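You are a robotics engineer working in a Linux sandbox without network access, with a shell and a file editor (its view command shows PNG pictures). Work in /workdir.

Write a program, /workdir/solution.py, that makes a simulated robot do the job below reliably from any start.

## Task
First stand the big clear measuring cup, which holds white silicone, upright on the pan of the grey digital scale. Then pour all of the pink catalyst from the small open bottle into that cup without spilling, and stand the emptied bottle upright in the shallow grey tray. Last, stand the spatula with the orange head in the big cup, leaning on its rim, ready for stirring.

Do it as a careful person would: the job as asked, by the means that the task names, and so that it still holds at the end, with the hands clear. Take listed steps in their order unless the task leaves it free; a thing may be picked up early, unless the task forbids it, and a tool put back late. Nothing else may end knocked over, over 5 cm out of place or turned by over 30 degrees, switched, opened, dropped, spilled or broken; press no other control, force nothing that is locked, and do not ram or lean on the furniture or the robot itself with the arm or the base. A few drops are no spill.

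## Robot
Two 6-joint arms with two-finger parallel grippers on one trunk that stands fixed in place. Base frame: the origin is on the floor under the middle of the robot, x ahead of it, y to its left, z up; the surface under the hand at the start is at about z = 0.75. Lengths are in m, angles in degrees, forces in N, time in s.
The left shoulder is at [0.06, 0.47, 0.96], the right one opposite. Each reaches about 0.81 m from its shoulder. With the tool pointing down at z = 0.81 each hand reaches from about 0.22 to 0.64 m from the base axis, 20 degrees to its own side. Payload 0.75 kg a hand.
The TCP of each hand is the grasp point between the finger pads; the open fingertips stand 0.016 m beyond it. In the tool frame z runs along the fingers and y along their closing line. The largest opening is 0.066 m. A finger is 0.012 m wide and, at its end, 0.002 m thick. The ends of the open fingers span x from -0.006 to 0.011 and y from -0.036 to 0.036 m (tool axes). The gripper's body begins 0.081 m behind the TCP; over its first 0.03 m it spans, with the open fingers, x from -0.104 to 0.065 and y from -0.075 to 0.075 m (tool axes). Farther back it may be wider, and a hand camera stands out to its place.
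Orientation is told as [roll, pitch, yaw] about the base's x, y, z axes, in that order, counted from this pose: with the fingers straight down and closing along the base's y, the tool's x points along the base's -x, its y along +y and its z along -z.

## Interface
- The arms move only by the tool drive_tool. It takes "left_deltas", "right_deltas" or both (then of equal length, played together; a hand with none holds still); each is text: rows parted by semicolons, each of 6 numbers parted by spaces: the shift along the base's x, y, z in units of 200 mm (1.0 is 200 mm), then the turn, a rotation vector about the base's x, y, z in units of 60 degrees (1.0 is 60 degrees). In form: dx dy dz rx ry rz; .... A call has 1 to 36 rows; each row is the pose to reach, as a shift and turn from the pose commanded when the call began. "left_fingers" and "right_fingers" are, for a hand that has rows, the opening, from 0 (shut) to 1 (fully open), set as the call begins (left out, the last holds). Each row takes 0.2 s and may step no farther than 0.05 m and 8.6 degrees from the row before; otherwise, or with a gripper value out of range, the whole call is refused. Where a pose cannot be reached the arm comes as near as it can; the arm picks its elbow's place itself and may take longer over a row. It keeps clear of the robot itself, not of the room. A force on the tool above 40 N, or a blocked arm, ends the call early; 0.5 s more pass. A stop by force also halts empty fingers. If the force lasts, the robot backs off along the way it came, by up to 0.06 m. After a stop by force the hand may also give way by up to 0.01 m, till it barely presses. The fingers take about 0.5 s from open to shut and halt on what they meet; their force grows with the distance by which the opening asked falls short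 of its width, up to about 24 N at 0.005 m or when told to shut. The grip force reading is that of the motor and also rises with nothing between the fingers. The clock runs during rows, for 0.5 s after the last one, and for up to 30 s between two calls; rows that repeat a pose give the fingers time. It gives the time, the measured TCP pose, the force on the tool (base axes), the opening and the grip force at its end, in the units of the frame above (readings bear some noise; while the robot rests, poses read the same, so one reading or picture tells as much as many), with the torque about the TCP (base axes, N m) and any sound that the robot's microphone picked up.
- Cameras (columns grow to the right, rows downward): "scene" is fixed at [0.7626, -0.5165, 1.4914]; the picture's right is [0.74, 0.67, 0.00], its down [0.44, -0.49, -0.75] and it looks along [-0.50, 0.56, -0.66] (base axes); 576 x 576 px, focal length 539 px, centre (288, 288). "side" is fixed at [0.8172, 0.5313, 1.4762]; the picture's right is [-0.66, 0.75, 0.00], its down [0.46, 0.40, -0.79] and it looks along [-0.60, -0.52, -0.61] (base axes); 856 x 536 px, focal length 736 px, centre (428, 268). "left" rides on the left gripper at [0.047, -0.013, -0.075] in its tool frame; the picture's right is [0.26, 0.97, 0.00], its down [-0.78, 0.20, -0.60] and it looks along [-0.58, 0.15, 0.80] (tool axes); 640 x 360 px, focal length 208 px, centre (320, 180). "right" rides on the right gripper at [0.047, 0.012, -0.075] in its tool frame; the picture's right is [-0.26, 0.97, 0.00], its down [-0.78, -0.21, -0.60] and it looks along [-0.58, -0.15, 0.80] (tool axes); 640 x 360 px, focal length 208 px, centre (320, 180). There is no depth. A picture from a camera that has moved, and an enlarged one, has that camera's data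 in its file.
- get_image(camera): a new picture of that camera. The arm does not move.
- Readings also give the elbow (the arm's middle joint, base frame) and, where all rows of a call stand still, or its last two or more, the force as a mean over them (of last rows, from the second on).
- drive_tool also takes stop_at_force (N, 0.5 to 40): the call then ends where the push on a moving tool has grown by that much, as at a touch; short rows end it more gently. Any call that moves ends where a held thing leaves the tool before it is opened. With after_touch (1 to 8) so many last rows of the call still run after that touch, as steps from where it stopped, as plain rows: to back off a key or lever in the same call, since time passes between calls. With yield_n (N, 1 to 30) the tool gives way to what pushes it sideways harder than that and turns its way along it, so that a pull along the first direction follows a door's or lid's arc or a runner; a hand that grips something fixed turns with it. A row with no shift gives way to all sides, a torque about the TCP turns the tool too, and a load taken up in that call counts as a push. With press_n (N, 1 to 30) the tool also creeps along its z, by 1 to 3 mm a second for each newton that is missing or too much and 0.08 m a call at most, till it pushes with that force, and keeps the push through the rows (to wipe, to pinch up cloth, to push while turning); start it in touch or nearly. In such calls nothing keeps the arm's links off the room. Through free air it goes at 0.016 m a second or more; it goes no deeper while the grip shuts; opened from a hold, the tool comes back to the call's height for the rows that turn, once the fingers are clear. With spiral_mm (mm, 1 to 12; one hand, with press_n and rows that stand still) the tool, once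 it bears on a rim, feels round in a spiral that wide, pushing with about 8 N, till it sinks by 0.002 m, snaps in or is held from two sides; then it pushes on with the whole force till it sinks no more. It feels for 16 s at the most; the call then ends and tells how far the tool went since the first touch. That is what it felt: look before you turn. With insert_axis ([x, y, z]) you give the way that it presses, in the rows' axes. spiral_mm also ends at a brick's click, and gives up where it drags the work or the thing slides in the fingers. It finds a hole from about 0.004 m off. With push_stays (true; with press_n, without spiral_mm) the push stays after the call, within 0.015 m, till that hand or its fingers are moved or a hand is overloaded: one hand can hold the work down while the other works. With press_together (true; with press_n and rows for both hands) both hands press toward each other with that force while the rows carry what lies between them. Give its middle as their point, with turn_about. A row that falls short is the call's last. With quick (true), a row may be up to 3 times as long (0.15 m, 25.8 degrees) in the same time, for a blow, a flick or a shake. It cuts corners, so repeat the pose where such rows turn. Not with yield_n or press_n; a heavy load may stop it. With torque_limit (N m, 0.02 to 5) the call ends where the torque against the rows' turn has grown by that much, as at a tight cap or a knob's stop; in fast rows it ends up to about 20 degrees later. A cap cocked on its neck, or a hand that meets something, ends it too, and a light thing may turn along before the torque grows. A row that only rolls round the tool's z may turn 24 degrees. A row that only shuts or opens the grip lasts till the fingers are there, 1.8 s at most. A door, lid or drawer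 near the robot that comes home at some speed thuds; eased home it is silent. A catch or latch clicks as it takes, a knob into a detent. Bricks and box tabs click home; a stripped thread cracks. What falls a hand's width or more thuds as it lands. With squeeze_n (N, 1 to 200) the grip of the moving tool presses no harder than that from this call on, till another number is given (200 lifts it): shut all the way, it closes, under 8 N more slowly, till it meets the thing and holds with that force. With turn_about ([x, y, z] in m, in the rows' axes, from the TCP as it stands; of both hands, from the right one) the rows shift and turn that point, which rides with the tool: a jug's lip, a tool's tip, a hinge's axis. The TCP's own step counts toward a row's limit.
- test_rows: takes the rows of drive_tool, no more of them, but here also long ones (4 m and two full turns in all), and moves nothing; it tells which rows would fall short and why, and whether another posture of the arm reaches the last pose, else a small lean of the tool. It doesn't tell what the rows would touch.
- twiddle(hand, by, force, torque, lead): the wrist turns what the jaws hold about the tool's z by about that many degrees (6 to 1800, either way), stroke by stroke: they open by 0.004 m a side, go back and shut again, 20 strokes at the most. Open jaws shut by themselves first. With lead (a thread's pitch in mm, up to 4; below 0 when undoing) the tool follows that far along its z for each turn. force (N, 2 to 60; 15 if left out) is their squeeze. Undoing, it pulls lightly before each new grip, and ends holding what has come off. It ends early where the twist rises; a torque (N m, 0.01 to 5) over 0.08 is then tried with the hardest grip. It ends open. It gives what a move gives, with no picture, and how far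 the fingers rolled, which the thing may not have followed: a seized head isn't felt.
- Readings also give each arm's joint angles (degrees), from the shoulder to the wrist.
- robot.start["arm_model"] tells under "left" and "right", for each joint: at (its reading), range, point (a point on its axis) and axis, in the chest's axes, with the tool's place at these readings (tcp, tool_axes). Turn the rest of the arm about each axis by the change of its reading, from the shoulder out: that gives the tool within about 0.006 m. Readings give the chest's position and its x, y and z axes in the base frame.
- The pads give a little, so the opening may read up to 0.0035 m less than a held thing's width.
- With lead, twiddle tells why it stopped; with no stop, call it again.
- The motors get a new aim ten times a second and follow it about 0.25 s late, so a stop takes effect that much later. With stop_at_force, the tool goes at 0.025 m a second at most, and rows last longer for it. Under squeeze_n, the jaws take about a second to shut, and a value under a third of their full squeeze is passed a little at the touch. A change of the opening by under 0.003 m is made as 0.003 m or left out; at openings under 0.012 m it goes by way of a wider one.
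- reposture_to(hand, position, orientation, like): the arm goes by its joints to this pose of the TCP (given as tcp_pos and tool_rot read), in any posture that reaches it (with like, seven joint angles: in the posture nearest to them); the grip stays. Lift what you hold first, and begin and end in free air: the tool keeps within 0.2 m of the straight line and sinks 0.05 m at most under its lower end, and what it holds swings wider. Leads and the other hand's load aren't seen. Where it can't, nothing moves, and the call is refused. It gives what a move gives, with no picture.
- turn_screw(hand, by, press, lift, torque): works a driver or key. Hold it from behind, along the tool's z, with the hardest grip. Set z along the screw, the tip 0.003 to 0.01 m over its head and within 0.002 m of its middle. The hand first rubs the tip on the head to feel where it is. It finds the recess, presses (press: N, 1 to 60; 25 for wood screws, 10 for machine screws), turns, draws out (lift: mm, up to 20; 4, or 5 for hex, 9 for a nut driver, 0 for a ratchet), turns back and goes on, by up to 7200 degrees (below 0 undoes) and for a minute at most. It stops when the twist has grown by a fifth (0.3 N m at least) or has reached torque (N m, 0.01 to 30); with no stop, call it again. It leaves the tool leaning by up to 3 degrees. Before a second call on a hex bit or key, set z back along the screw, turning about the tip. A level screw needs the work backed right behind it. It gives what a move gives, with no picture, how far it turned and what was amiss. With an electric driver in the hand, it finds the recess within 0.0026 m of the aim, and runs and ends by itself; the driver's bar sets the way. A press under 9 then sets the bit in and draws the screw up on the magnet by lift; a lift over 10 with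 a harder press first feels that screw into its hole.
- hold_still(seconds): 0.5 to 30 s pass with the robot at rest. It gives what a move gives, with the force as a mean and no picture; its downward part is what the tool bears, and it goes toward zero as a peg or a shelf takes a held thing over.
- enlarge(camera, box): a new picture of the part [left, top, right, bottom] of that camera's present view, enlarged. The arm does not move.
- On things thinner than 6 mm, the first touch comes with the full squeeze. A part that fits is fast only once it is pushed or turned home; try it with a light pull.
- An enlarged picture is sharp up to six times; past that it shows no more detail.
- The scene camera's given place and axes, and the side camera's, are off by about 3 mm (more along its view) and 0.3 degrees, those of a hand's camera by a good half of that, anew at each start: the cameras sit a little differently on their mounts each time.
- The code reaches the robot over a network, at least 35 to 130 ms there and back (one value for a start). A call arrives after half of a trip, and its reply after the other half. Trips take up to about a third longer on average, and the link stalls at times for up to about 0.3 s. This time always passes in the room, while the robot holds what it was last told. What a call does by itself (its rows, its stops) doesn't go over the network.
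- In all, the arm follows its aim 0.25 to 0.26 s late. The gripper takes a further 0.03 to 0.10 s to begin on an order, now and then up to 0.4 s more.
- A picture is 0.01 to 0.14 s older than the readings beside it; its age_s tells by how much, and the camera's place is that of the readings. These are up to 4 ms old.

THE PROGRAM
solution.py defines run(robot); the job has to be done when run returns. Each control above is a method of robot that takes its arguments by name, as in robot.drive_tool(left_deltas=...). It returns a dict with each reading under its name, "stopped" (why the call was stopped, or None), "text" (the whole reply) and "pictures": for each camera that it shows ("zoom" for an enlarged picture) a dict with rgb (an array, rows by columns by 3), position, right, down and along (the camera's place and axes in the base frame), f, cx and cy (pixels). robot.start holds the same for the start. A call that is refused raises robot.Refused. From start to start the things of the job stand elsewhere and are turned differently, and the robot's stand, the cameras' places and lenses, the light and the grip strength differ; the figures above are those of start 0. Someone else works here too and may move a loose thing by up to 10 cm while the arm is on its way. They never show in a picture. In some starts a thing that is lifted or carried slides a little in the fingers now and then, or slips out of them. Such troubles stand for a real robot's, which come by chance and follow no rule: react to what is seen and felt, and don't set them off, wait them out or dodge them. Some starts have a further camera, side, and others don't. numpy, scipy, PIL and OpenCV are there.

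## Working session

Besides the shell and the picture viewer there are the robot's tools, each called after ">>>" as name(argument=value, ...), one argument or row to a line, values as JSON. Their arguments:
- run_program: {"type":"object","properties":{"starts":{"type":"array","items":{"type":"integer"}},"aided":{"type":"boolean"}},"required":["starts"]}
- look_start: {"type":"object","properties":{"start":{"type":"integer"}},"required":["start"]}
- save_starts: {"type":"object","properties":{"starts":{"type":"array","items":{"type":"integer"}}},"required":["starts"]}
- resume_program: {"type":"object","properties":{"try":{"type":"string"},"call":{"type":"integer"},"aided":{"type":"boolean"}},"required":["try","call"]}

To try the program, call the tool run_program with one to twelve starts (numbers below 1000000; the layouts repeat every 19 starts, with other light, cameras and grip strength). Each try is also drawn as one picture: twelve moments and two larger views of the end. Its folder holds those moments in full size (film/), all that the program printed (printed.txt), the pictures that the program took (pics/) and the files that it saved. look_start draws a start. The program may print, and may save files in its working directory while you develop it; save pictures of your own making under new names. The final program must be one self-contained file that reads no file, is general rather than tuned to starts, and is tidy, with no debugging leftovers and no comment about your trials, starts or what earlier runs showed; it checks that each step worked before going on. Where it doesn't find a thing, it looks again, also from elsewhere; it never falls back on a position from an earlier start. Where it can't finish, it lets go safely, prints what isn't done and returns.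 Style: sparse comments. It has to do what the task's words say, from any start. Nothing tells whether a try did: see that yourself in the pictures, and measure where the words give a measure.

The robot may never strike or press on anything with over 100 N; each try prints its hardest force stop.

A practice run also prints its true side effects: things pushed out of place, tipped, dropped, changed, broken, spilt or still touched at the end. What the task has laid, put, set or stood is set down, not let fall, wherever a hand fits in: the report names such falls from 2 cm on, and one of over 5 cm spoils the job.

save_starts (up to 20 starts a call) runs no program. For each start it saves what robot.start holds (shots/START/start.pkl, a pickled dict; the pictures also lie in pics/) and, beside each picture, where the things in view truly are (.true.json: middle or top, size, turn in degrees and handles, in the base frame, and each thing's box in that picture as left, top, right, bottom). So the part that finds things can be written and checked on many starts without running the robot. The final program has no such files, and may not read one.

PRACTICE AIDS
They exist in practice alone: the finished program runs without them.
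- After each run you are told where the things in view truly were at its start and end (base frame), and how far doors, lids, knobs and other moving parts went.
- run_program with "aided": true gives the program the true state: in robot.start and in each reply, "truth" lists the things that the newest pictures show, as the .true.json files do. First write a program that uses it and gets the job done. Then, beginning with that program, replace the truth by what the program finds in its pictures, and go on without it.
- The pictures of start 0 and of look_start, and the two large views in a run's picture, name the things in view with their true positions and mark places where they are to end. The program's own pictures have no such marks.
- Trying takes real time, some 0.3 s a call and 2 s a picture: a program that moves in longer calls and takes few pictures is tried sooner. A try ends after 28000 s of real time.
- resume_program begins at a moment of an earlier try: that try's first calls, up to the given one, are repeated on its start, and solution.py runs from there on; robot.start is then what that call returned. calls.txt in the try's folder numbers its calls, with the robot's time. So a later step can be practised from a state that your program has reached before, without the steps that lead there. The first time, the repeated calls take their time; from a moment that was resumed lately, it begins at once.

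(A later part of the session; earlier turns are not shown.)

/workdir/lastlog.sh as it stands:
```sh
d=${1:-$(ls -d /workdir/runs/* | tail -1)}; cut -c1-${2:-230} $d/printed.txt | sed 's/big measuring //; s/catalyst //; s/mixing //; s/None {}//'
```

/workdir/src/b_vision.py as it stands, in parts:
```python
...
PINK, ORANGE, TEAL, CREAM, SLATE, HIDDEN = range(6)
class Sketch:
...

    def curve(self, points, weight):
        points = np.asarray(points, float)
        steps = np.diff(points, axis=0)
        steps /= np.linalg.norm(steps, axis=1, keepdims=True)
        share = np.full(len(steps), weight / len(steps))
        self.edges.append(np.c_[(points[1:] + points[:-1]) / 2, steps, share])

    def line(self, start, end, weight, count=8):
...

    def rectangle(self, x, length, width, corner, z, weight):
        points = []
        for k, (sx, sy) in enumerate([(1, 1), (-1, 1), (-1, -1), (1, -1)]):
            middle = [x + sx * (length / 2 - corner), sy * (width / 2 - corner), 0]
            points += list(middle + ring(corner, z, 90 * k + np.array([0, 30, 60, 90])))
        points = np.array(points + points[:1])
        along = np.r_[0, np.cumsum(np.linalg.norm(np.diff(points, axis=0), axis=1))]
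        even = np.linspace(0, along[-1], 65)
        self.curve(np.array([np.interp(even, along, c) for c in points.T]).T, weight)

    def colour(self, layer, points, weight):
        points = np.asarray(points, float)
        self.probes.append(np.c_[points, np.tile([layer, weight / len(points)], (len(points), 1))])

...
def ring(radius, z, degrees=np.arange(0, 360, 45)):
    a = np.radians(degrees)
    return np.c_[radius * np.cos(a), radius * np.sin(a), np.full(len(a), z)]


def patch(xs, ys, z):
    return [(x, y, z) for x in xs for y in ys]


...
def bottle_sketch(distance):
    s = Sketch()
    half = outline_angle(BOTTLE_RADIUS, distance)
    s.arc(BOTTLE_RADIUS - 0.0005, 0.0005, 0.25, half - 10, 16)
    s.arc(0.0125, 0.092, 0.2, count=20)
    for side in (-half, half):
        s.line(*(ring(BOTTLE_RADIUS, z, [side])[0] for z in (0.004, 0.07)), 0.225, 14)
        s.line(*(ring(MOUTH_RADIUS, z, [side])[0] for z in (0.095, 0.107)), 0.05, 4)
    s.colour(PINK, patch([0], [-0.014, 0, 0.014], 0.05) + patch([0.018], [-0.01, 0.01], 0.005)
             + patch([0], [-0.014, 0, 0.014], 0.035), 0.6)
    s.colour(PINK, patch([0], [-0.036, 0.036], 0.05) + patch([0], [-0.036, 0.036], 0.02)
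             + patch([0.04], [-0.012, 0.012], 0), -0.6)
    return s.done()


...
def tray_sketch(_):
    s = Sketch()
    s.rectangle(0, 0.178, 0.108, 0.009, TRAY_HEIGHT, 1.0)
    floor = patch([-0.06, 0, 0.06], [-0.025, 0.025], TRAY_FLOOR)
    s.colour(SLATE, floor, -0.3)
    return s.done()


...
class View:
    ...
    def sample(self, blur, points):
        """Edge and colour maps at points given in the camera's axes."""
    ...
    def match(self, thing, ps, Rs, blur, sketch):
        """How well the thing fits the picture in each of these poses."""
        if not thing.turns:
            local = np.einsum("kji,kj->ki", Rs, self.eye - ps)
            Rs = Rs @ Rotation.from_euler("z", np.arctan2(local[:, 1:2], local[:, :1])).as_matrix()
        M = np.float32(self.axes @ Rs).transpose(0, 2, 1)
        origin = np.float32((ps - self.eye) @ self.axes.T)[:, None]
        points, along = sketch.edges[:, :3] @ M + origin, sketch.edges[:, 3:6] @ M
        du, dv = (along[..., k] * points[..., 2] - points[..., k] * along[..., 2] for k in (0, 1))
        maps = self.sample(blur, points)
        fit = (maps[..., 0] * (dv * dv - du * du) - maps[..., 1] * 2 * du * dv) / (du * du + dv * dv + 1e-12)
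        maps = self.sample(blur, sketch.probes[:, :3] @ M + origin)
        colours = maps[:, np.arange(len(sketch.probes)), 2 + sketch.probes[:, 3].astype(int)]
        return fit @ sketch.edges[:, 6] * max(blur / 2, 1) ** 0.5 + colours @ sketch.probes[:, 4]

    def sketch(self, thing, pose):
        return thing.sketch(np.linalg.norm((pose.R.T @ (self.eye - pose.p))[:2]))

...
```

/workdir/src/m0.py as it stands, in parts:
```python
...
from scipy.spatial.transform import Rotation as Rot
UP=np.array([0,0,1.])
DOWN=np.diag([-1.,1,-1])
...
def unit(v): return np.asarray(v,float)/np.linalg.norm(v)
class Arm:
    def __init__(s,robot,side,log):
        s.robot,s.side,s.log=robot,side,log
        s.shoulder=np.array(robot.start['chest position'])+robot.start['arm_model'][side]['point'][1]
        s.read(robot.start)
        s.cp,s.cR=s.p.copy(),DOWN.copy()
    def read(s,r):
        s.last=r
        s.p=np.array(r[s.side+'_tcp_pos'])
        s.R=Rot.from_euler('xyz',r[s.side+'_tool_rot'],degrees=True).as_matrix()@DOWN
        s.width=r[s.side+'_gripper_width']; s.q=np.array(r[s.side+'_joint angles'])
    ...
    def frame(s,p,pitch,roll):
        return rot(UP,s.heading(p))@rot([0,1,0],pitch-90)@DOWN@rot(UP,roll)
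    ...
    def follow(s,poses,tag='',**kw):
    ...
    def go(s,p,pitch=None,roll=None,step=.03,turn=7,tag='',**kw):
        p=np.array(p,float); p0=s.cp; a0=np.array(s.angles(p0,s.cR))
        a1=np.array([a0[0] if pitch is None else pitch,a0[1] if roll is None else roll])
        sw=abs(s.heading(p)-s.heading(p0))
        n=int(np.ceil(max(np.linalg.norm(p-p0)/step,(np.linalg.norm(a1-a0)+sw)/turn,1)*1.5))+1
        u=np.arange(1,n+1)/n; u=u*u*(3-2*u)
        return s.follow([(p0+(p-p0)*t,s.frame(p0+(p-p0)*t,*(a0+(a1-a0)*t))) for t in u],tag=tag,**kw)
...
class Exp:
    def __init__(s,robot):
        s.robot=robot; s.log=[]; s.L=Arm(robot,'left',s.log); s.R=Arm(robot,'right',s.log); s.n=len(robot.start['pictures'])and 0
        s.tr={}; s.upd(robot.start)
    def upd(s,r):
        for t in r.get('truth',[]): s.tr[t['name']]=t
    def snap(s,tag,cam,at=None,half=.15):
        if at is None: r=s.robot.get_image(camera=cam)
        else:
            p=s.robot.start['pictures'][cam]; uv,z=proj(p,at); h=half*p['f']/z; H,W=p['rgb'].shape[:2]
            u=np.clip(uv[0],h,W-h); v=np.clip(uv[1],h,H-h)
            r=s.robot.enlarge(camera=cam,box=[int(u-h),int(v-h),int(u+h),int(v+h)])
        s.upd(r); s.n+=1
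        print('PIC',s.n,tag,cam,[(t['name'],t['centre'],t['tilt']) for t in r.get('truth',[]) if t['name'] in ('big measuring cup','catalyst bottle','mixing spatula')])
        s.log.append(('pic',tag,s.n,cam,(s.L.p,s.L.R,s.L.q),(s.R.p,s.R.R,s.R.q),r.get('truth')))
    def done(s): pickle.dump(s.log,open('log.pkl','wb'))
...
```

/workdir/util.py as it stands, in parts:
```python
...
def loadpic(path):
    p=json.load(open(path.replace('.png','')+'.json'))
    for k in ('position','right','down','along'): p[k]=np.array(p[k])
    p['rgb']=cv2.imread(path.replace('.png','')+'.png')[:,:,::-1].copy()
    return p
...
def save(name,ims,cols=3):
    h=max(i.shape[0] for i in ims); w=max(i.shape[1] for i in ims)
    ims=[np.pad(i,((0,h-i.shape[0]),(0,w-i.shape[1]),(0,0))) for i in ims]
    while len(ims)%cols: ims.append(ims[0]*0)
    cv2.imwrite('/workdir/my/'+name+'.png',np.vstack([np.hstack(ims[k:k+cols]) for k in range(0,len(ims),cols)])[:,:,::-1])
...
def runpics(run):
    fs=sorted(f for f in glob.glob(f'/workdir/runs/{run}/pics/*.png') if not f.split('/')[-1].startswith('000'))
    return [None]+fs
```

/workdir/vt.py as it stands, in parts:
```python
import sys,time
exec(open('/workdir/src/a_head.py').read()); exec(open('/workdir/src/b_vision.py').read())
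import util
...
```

View /workdir/my/z.png

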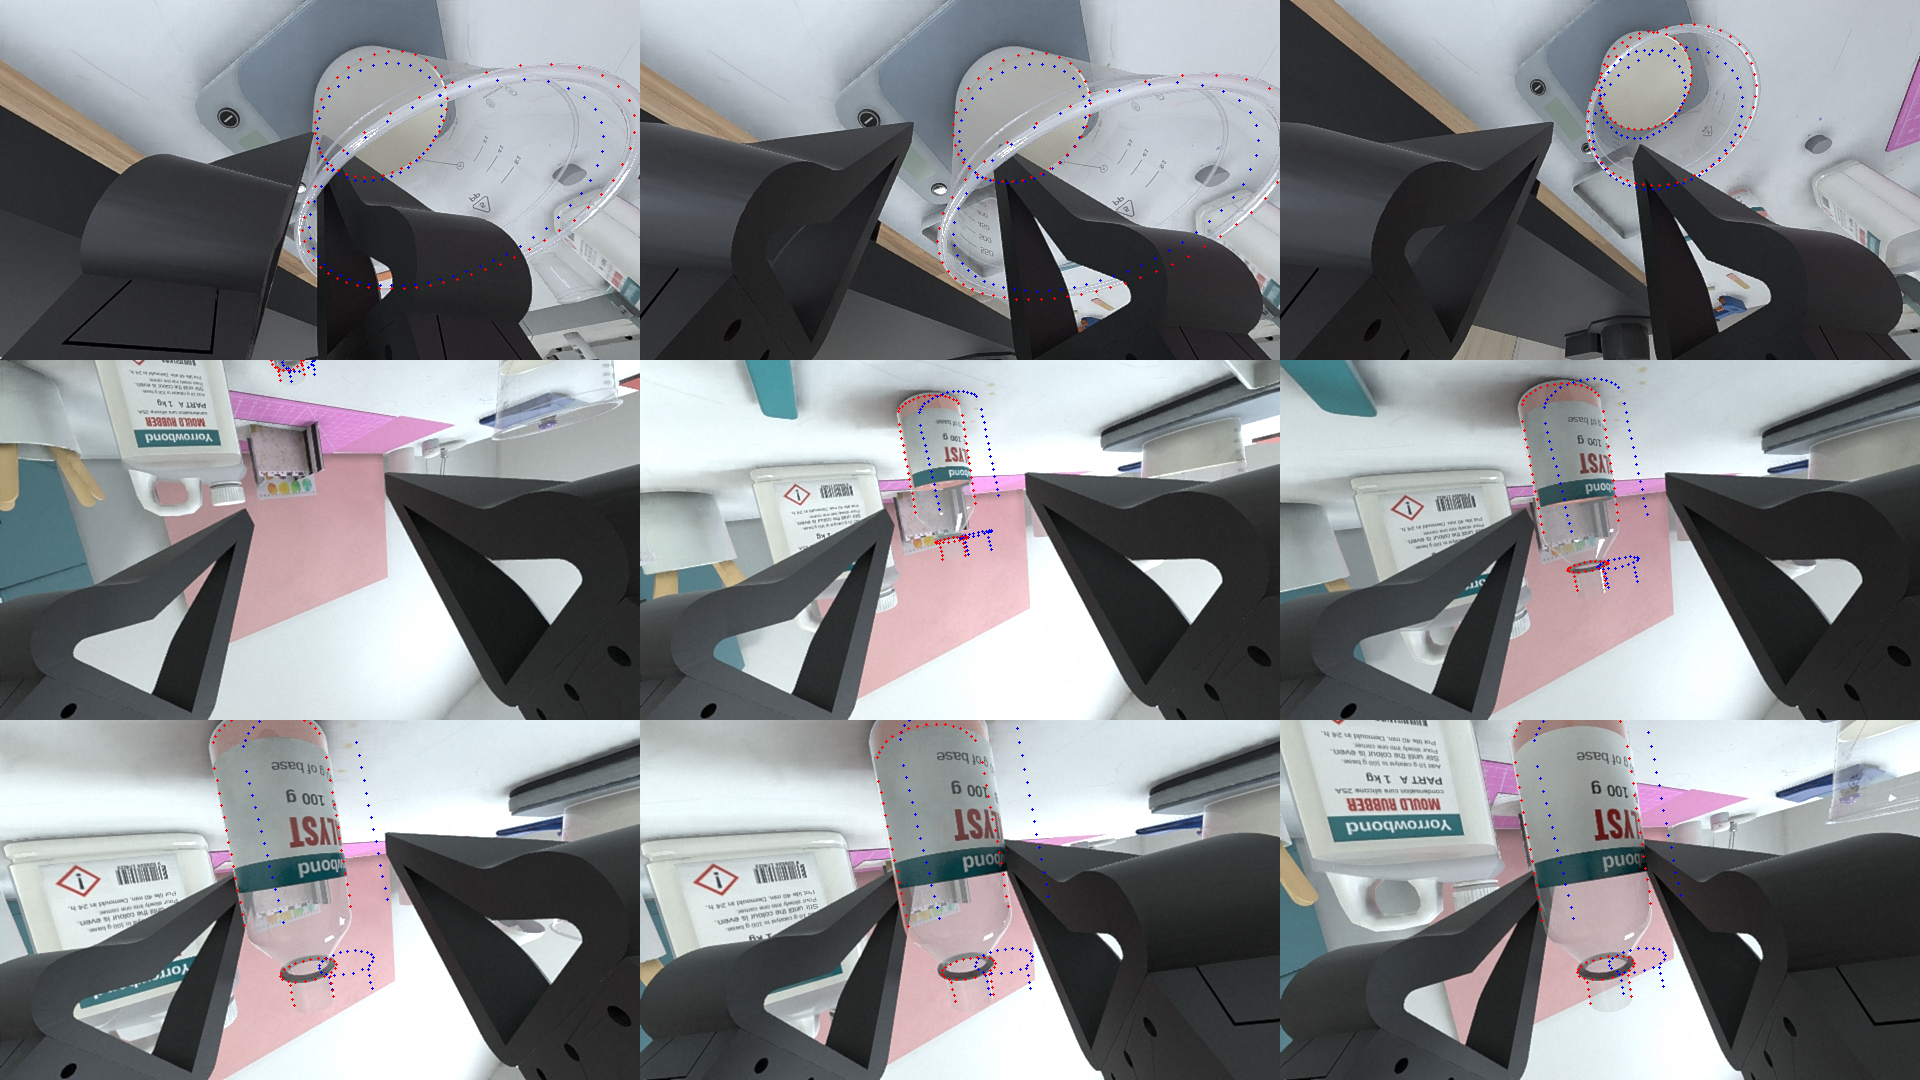

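```bash
cd /workdir; python3 - <<'E'
s=open('src/m0.py').read()
s=s.replace("s.shoulder=np.array(robot.start['chest position'])+robot.start['arm_model'][side]['point'][1]","s.shoulder=np.array([.06,.47 if side=='left' else -.47,.96])")
s=s.replace("s.n=len(robot.start['pictures'])and 0","s.n=0; s.cams={}")
s=s.replace("p=s.robot.start['pictures'][cam]; uv","p=s.cam(cam); uv")
s=s.replace("    def upd(s,r):","    def cam(s,c):\n        if c not in s.cams:\n            if c in s.robot.start['pictures']: s.cams[c]=s.robot.start['pictures'][c]\n            else:\n                r=s.robot.get_image(camera=c); s.n+=1; s.cams[c]=r['pictures'][c]; s.upd(r)\n        return s.cams[c]\n    def upd(s,r):")
s=s.replace("UP=np.array","np.set_printoptions(suppress=True,linewidth=200,precision=4)\nUP=np.array",1)
open('src/m0.py','w').write(s)
E
cat > src/e4.py <<'E'
def run(robot):
    E=Exp(robot); L,R=E.L,E.R
    print(list(robot.start), list(robot.start['pictures']))
    try:
        E.cam('scene'); E.cam('side')
        R.cp=np.array([.46,-.197,.942]); R.cR=R.frame(R.cp,28,0)
        cup=np.array([.397,.099,.897]); h=unit([*(cup-R.shoulder)[:2],0]); l=np.cross(UP,h)
        a=np.array([-np.cos(np.radians(28)),0,-np.sin(np.radians(28))])
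        bias=np.array([.006,-.011,0])
        def stance(mouth,pitch,roll):
            p=mouth
            for k in range(4): p=mouth-R.frame(p,pitch,roll)@a*.05
            return p
        def mouth(roll):
            return cup+bias-h*.008-l*.012+UP*(.012+np.interp(-roll,[0,45,80,100],[.12,.07,.04,.03]))
        R.go(stance(mouth(0)-l*.05,15,0),15,0,tag='over'); E.snap('pour 0','right'); E.snap('pour','scene',cup+UP*.03,.16)
        prev=0
        for roll in (-40,-55,-70,-80,-90,-100,-115,-130,-150,-170):
            n=int(abs(roll-prev)/(4 if roll>-50 else 1.5))
            rs=np.linspace(prev,roll,n+1)[1:]
            m=lambda r:mouth(r)-l*.05*np.clip(1+r/40,0,1)
            R.follow([(stance(m(r),15,r),R.frame(stance(m(r),15,r),15,r)) for r in rs],tag=f'roll {roll}'); prev=roll
            E.snap(f'pour {roll}','right'); E.snap('pour','side',cup,.13); E.snap('pour','scene',cup,.13)
        robot.hold_still(seconds=5)
        E.snap(f'pour end','right'); E.snap('pour','side',cup,.13); E.snap('pour','scene',cup,.13)
        rs=np.linspace(prev,0,36)[1:]
        R.follow([(stance(m(r),15,r),R.frame(stance(m(r),15,r),15,r)) for r in rs],tag=f'back')
        E.snap(f'pour back','right'); E.snap('pour','side',cup,.13); E.snap('pour','scene',cup,.13)
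    finally: E.done()
E
cat src/m0.py src/e4.py > solution.py
```

```text
(no output)
```

>>> resume_program(
  try="007_start0",
  call=55,
  aided=true,
)

```text
start 0: the program ran to its end; ended at 117 s after 53 calls; force stops 0; side effects: catalyst bottle is still touched; picture: runs/008_start0/film.png
truly, at the start (base frame, m): big measuring cup middle [0.358, 0.287, 0.811], turned -55.0 degrees; scale pan top [0.392, 0.1, 0.775], turned -88.0 degrees; catalyst bottle middle [0.46, -0.197, 0.804], turned -126.0 degrees; drying tray middle [0.29, -0.08, 0.761], turned -90.0 degrees; mixing spatula middle [0.366, -0.273, 0.754], turned 175.0 degrees; scale tare key middle [0.301, 0.053, 0.772], slid to -0.0 (shut 0.0, open 0.002); scale power key middle [0.301, 0.147, 0.772], slid to -0.0 (shut 0.0, open 0.002); digital scale middle [0.37, 0.1, 0.762], turned -90.0 degrees; silicone can cap middle [0.61, -0.236, 0.92], turned -82.0 degrees
truly, at the end (base frame, m): big measuring cup middle [0.387, 0.109, 0.836], turned -69.0 degrees; scale pan top [0.392, 0.1, 0.775], turned -88.0 degrees; catalyst bottle middle [0.45, 0.064, 0.94], turned -101.0 degrees; drying tray middle [0.29, -0.08, 0.761], turned -90.0 degrees; mixing spatula middle [0.366, -0.273, 0.754], turned 175.0 degrees; digital scale middle [0.37, 0.1, 0.762], turned -90.0 degrees; scale tare key middle [0.301, 0.053, 0.772], slid to -0.0 (shut 0.0, open 0.002); scale power key middle [0.301, 0.147, 0.772], slid to -0.0 (shut 0.0, open 0.002); catalyst bottle cap middle [0.58, -0.14, 0.757], turned -90.0 degrees; silicone can cap middle [0.61, -0.236, 0.92], turned -82.0 degrees; can of silicone middle [0.615, -0.268, 0.843], turned -82.0 degrees; card mould box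 middle [0.821, -0.058, 0.829], turned -92.0 degrees; cutting mat middle [0.833, -0.01, 0.751], turned -92.0 degrees
truly, parts that move: scale tare key slides from 0 (shut) to 2 (open) mm: -0 at the start, -0 to -0 on the way, -0 at the end; scale power key slides from 0 (shut) to 2 (open) mm: -0 at the start, -0 to -0 on the way, -0 at the end
 t 99.1 p [0.445  0.0858 0.9386] err [ -0.9  -3.5 -31.3] [-2.3  1.7 -0.2] F [-3.2, -5.1, -6.3] w 0.043 22.9 q [  55.3   38.1    0.    83.9    0.4  -14.2 -150.3] None {}
PIC 29 pour -150 right [('big measuring cup', [0.398, 0.097, 0.836], 0), ('catalyst bottle', [0.439, 0.095, 0.943], 125), ('mixing spatula', [0.366, -0.273, 0.754], 0)]
PIC 30 pour side [('big measuring cup', [0.398, 0.097, 0.836], 0), ('catalyst bottle', [0.439, 0.095, 0.943], 125), ('mixing spatula', [0.366, -0.273, 0.754], 0)]
PIC 31 pour scene [('big measuring cup', [0.398, 0.097, 0.836], 0), ('catalyst bottle', [0.439, 0.095, 0.943], 125), ('mixing spatula', [0.366, -0.273, 0.754], 0)]
roll -170 right t 102.6 p [0.4339 0.0959 0.9421] err [ -0.4  -3.2 -32.8] [-2.6  1.7 -0.1] F [0.3, -0.4, -5.9] w 0.043 23.4 q [  56.5   38.     0.    83.2    0.   -13.1 -170.1] None {}
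PIC 32 pour -170 right [('big measuring cup', [0.398, 0.097, 0.836], 0), ('catalyst bottle', [0.426, 0.105, 0.946], 132), ('mixing spatula', [0.366, -0.273, 0.754], 0)]
PIC 33 pour side [('big measuring cup', [0.398, 0.097, 0.836], 0), ('catalyst bottle', [0.426, 0.105, 0.946], 132), ('mixing spatula', [0.366, -0.273, 0.754], 0)]
PIC 34 pour scene [('big measuring cup', [0.398, 0.097, 0.836], 0), ('catalyst bottle', [0.426, 0.105, 0.946], 132), ('mixing spatula', [0.366, -0.273, 0.754], 0)]
PIC 35 pour end right [('big measuring cup', [0.398, 0.097, 0.836], 0), ('catalyst bottle', [0.426, 0.106, 0.949], 132), ('mixing spatula', [0.366, -0.273, 0.754], 0)]
PIC 36 pour side [('big measuring cup', [0.398, 0.097, 0.836], 0), ('catalyst bottle', [0.426, 0.106, 0.949], 132), ('mixing spatula', [0.366, -0.273, 0.754], 0)]
PIC 37 pour scene [('big measuring cup', [0.398, 0.097, 0.836], 0), ('catalyst bottle', [0.426, 0.106, 0.949], 132), ('mixing spatula', [0.366, -0.273, 0.754], 0)]
back right t 116.3 p [0.4563 0.0566 0.9424] err [ -2.7  -1.9 -37.9] [-2.8  1.8  0.3] F [-1.0, -0.3, -9.4] w 0.043 23.3 q [ 53.   34.9   0.   89.   -0.4 -15.4   0.1] None {}
PIC 38 pour back right [('big measuring cup', [0.387, 0.109, 0.836], 0), ('catalyst bottle', [0.45, 0.064, 0.94], 12), ('mixing spatula', [0.366, -0.273, 0.754], 0)]
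PIC 39 pour side [('big measuring cup', [0.387, 0.109, 0.836], 0), ('catalyst bottle', [0.45, 0.064, 0.94], 12), ('mixing spatula', [0.366, -0.273, 0.754], 0)]
PIC 40 pour scene [('big measuring cup', [0.387, 0.109, 0.836], 0), ('catalyst bottle', [0.45, 0.064, 0.94], 12), ('mixing spatula', [0.366, -0.273, 0.754], 0)]
```

```bash
cd /workdir; bash lastlog.sh runs/008_start0 | sed "s/, ('spatula.*//" | grep -v "pour s" | cut -c1-190; python3 -c "
from util import *
F=runpics('008_start0')
r=lambda im:cv2.resize(im,None,fx=.75,fy=.75,interpolation=cv2.INTER_AREA)
save('z',[r(loadpic(F[n])['rgb']) for n in [3,5,8,11,14,17,20,23,26,29,35,38]],4)
save('z2',[r(loadpic(F[n])['rgb'][:,160:696]) for n in [9,12,15,18,21,24,27,30,36,39]],5)
"
```

```text
['stopped', 'text', 't', 'left_tcp_pos', 'left_tool_rot', 'left_contact_force', 'left_moment', 'left_gripper_width', 'left_finger_force', 'left_joint angles', 'left_elbow', 'right_tcp_pos', 
over right t 75.1 p [0.4593 0.055  0.968 ] err [  0.3  -3.5 -12.3] [-1.2  0.9 -0.2] F [-10.4, -14.0, 0.9] w 0.0432 23.5 q [ 52.8  32.6   0.   88.8   0.1 -14.8  -0.1] 
PIC 3 pour 0 right [('cup', [0.397, 0.099, 0.836], 0), ('bottle', [0.452, 0.062, 0.966], 14)
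roll -40 right t 77.9 p [0.4417 0.068  0.9376] err [ 1.2 -2.  -8.2] [-0.6  0.8 -0.4] F [2.7, 1.8, 4.7] w 0.0432 23.7 q [ 54.7  36.    0.   89.8   0.5 -19.8 -40.2] 
PIC 5 pour -40 right [('cup', [0.397, 0.099, 0.836], 0), ('bottle', [0.436, 0.075, 0.937], 40)
roll -55 right t 80.8 p [0.4456 0.0653 0.9293] err [ -2.4  -1.6 -10.6] [-0.7  1.1  0. ] F [-5.2, -6.9, 2.0] w 0.0432 23.7 q [ 54.2  36.8   0.   89.8   0.  -20.4 -54.5] 
PIC 8 pour -55 right [('cup', [0.397, 0.099, 0.836], 0), ('bottle', [0.44, 0.072, 0.929], 52)
roll -70 right t 83.6 p [0.4503 0.0627 0.9253] err [ -3.5  -2.8 -11.6] [-1.2  1.1 -0.1] F [-8.4, -11.9, 3.1] w 0.043 24.2 q [ 53.8  37.3   0.   89.6   0.6 -20.3 -70.4] 
PIC 11 pour -70 right [('cup', [0.397, 0.099, 0.836], 0), ('bottle', [0.445, 0.07, 0.926], 65)
roll -80 right t 85.7 p [0.4533 0.0639 0.9263] err [-3.2 -1.9 -9.2] [-0.8  1.   0. ] F [-7.7, -9.7, 5.5] w 0.043 23.6 q [ 53.7  37.7   0.   88.9   0.4 -20.4 -80.1] 
PIC 14 pour -80 right [('cup', [0.397, 0.099, 0.835], 0), ('bottle', [0.448, 0.071, 0.927], 74)
roll -90 right t 87.7 p [0.455  0.0657 0.9281] err [-3.2 -1.2 -9.8] [-0.6  1.   0.2] F [-10.8, -12.3, 2.7] w 0.043 23.8 q [ 53.5  37.9   0.   88.2  -0.5 -19.9 -89.2] 
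PIC 17 pour -90 right [('cup', [0.398, 0.097, 0.835], 0), ('bottle', [0.45, 0.073, 0.93], 83)
roll -100 right t 89.8 p [0.4573 0.0661 0.9275] err [ -1.6  -2.9 -12.8] [-1.   0.8 -0. ] F [-10.3, -14.9, 1.7] w 0.043 23.8 q [  53.5   38.2    0.    87.6    0.1  -19.5 -100.1] 
PIC 20 pour -100 right [('cup', [0.398, 0.097, 0.836], 0), ('bottle', [0.452, 0.074, 0.93], 91)
roll -115 right t 92.8 p [0.4554 0.0704 0.9286] err [ -2.4  -3.2 -22.3] [-1.8  1.5  0.2] F [-7.2, -8.3, -1.9] w 0.043 23.4 q [  53.8   38.2    0.    86.5   -0.6  -17.4 -114.4] 
PIC 23 pour -115 right [('cup', [0.398, 0.097, 0.836], 0), ('bottle', [0.45, 0.078, 0.931], 102)
roll -130 right t 95.7 p [0.4537 0.0758 0.9333] err [ -0.5  -3.9 -27. ] [-2.   1.9 -0.1] F [-5.7, -7.1, -4.3] w 0.043 23.1 q [  54.2   38.2    0.    85.2   -0.4  -15.8 -129.3] 
PIC 26 pour -130 right [('cup', [0.398, 0.097, 0.836], 0), ('bottle', [0.448, 0.084, 0.937], 113)
roll -150 right t 99.1 p [0.445  0.0858 0.9386] err [ -0.9  -3.5 -31.3] [-2.3  1.7 -0.2] F [-3.2, -5.1, -6.3] w 0.043 22.9 q [  55.3   38.1    0.    83.9    0.4  -14.2 -150.3] 
PIC 29 pour -150 right [('cup', [0.398, 0.097, 0.836], 0), ('bottle', [0.439, 0.095, 0.943], 125)
roll -170 right t 102.6 p [0.4339 0.0959 0.9421] err [ -0.4  -3.2 -32.8] [-2.6  1.7 -0.1] F [0.3, -0.4, -5.9] w 0.043 23.4 q [  56.5   38.     0.    83.2    0.   -13.1 -170.1] 
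PIC 32 pour -170 right [('cup', [0.398, 0.097, 0.836], 0), ('bottle', [0.426, 0.105, 0.946], 132)
PIC 35 pour end right [('cup', [0.398, 0.097, 0.836], 0), ('bottle', [0.426, 0.106, 0.949], 132)
back right t 116.3 p [0.4563 0.0566 0.9424] err [ -2.7  -1.9 -37.9] [-2.8  1.8  0.3] F [-1.0, -0.3, -9.4] w 0.043 23.3 q [ 53.   34.9   0.   89.   -0.4 -15.4   0.1] 
PIC 38 pour back right [('cup', [0.387, 0.109, 0.836], 0), ('bottle', [0.45, 0.064, 0.94], 12)
```

View /workdir/my/z.png

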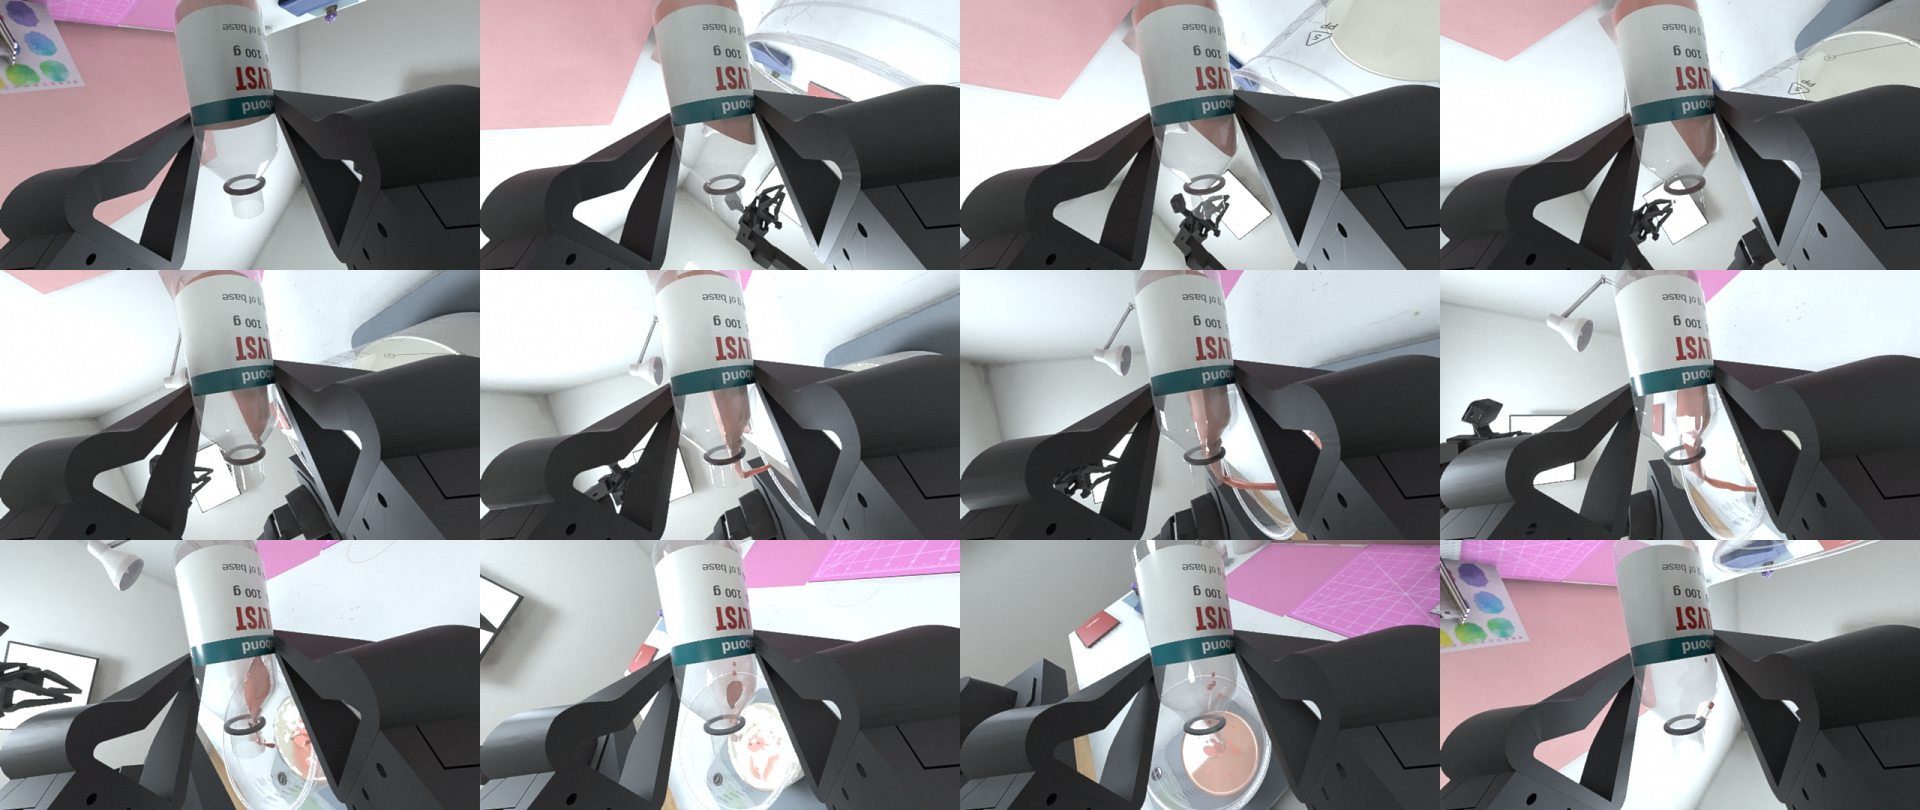

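View /workdir/my/z2.png

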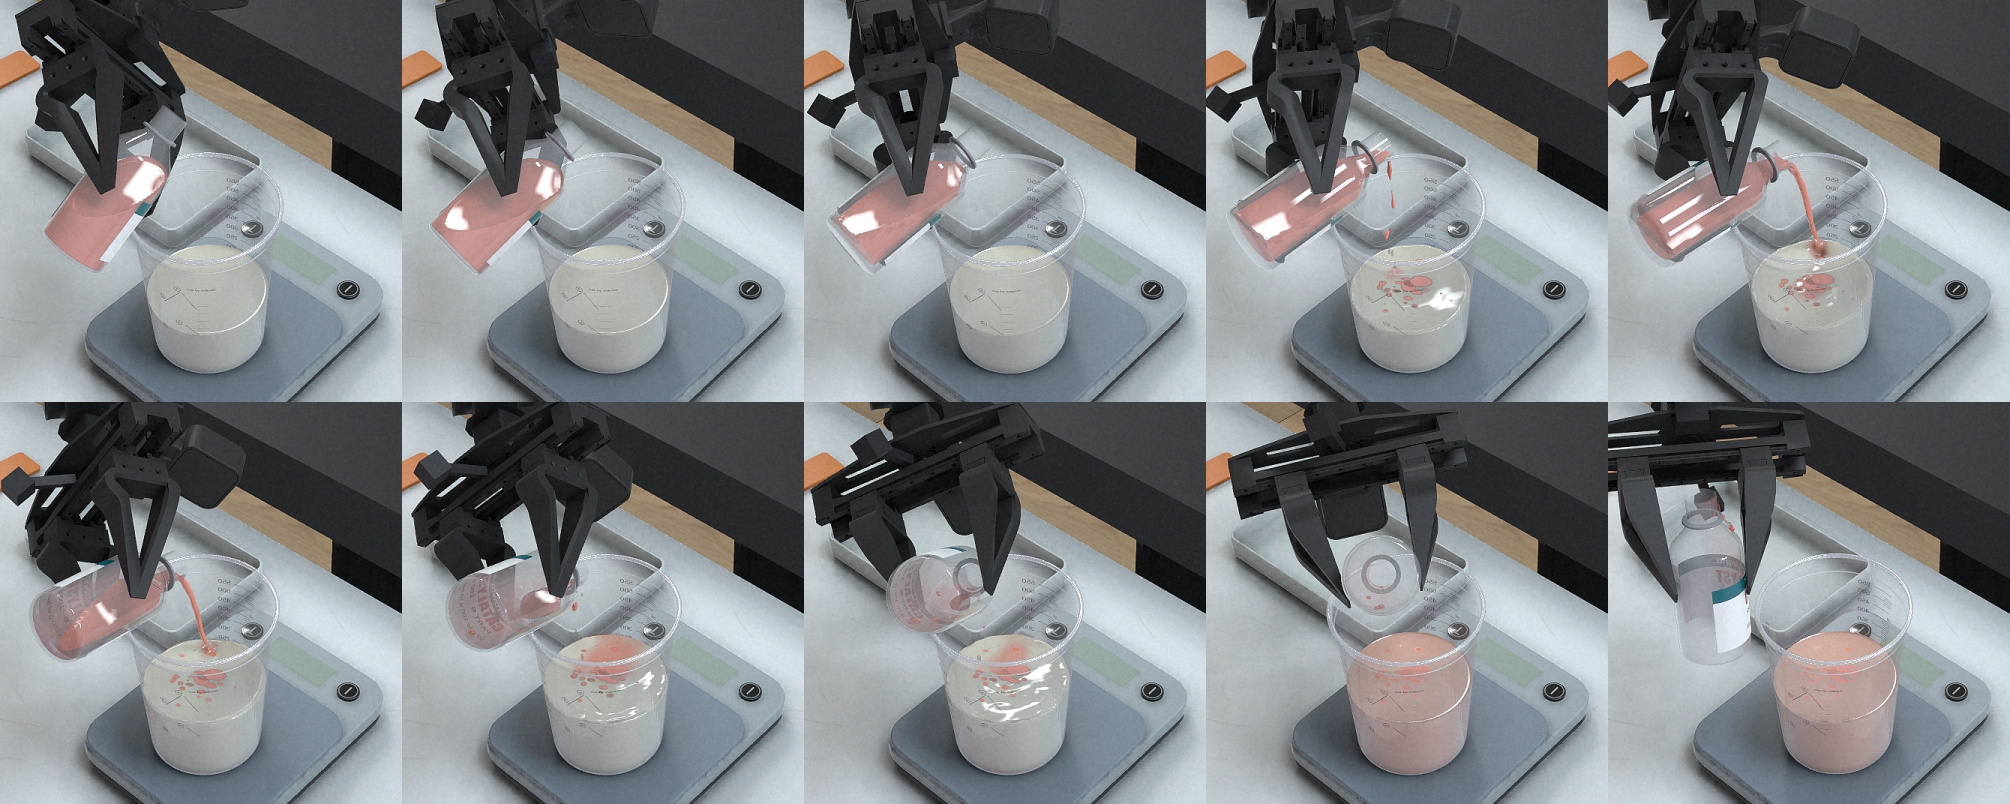

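```bash
cd /workdir; cat > src/e5.py <<'E'
def run(robot):
    E=Exp(robot); L,R=E.L,E.R
    try:
        R.jump([.30,-.40,1.1],90,0); L.jump([.3,.45,1.1],90,0)
        for cam in ('scene','side'):
            E.snap('all',cam)
            for n,h in (('big measuring cup',.09),('catalyst bottle',.075),('drying tray',.125),('mixing spatula',.135),('digital scale',.14)):
                if n in E.tr: E.snap('zoom '+n,cam,E.tr[n]['centre'],h)
        def P(A,r,hd,z): return np.array([A.shoulder[0]+r*np.cos(np.radians(hd)),A.shoulder[1]+r*np.sin(np.radians(hd)),z])
        for r,hd,z,pitch,roll in [(.35,35,1.0,90,0),(.45,55,1.0,90,0),(.45,55,1.0,90,-90),(.45,50,1.0,90,90),(.5,45,1.0,90,160),(.4,50,1.0,90,-160),(.55,55,.98,90,0),
              (.55,58,.98,65,0),(.4,55,.98,65,0),(.36,55,.96,50,0),(.5,58,.96,50,0),(.5,58,.96,40,-50),(.5,55,.98,25,-110),(.55,58,.98,15,-165),(.65,55,1.0,15,-165),(.45,55,1.0,10,-165),(.45,55,1.0,10,165),(.65,55,1.0,10,165),(.5,62,.98,25,100),(.36,60,.9,28,0),(.36,60,.86,28,0)]:
            R.go(P(R,r,hd,z),pitch,roll,tag='cal',step=.04,turn=8); E.snap('cal','right')
        R.go(P(R,.36,60,1.0),40,0); R.go([.30,-.40,1.1],90,0)
        for r,hd,z,pitch,roll in [(.35,-35,1.0,90,0),(.45,-50,1.0,90,0),(.45,-50,1.0,85,90),(.35,-25,1.0,85,90),(.55,-50,.98,85,90),(.5,-45,1.0,90,-90),(.5,-50,1.0,60,0),(.45,-50,1.0,10,165)]:
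            L.go(P(L,r,hd,z),pitch,roll,tag='cal',step=.04,turn=8); E.snap('cal','left')
    finally: E.done()
E
cat src/m0.py src/e5.py > solution.py
python3 - <<'E'
s=open('/workdir/src/b_vision.py').read()
s=s.replace('''    def curve(self, points, weight):
        points = np.asarray(points, float)
        steps = np.diff(points, axis=0)
        steps /= np.linalg.norm(steps, axis=1, keepdims=True)
        share = np.full(len(steps), weight / len(steps))
        self.edges.append(np.c_[(points[1:] + points[:-1]) / 2, steps, share])
''','''    def curve(self, points, weight, one_sided=False):
        """A one-sided curve is seen only from the right of the way it runs."""
        points = np.asarray(points, float)
        steps = np.diff(points, axis=0)
        steps /= np.linalg.norm(steps, axis=1, keepdims=True)
        share = np.full(len(steps), weight / len(steps))
        self.edges.append(np.c_[(points[1:] + points[:-1]) / 2, steps, share, one_sided * np.cross(steps, Z)])
''')
s=s.replace("def rectangle(self, x, length, width, corner, z, weight):","def rectangle(self, x, length, width, corner, z, weight, one_sided=False):")
s=s.replace("for c in points.T]).T, weight)","for c in points.T]).T, weight, one_sided)")
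s=s.replace('''    s.rectangle(0, 0.178, 0.108, 0.009, TRAY_HEIGHT, 1.0)
''','''    s.rectangle(0, 0.178, 0.108, 0.009, TRAY_HEIGHT, 0.7)
    s.rectangle(0, 0.18, 0.11, 0.01, 0, 0.7, one_sided=True)
''')
s=s.replace('''        maps = self.sample(blur, sketch.probes''','''        if sketch.edges[:, 7:].any():
            fit *= ((sketch.edges[:, 7:] @ M) * points).sum(2) <= 0
        maps = self.sample(blur, sketch.probes''')
s=s.replace('''    s.colour(PINK, patch([0], [-0.014, 0, 0.014], 0.05) + patch([0.018], [-0.01, 0.01], 0.005)
             + patch([0], [-0.014, 0, 0.014], 0.035), 0.6)
''','''    liquid = np.vstack([ring(0.019, z, [-50, 0, 50]) for z in (0.005, 0.02, 0.035)] + [ring(0.012, 0.05)])
    s.colour(PINK, liquid, 0.5)
''')
s=s.replace("patch([0.04], [-0.012, 0.012], 0), -0.6)","patch([0.032], [-0.012, 0.012], 0), -0.5)")
open('/workdir/src/b_vision.py','w').write(s)
E
```

```text
(no output)
```

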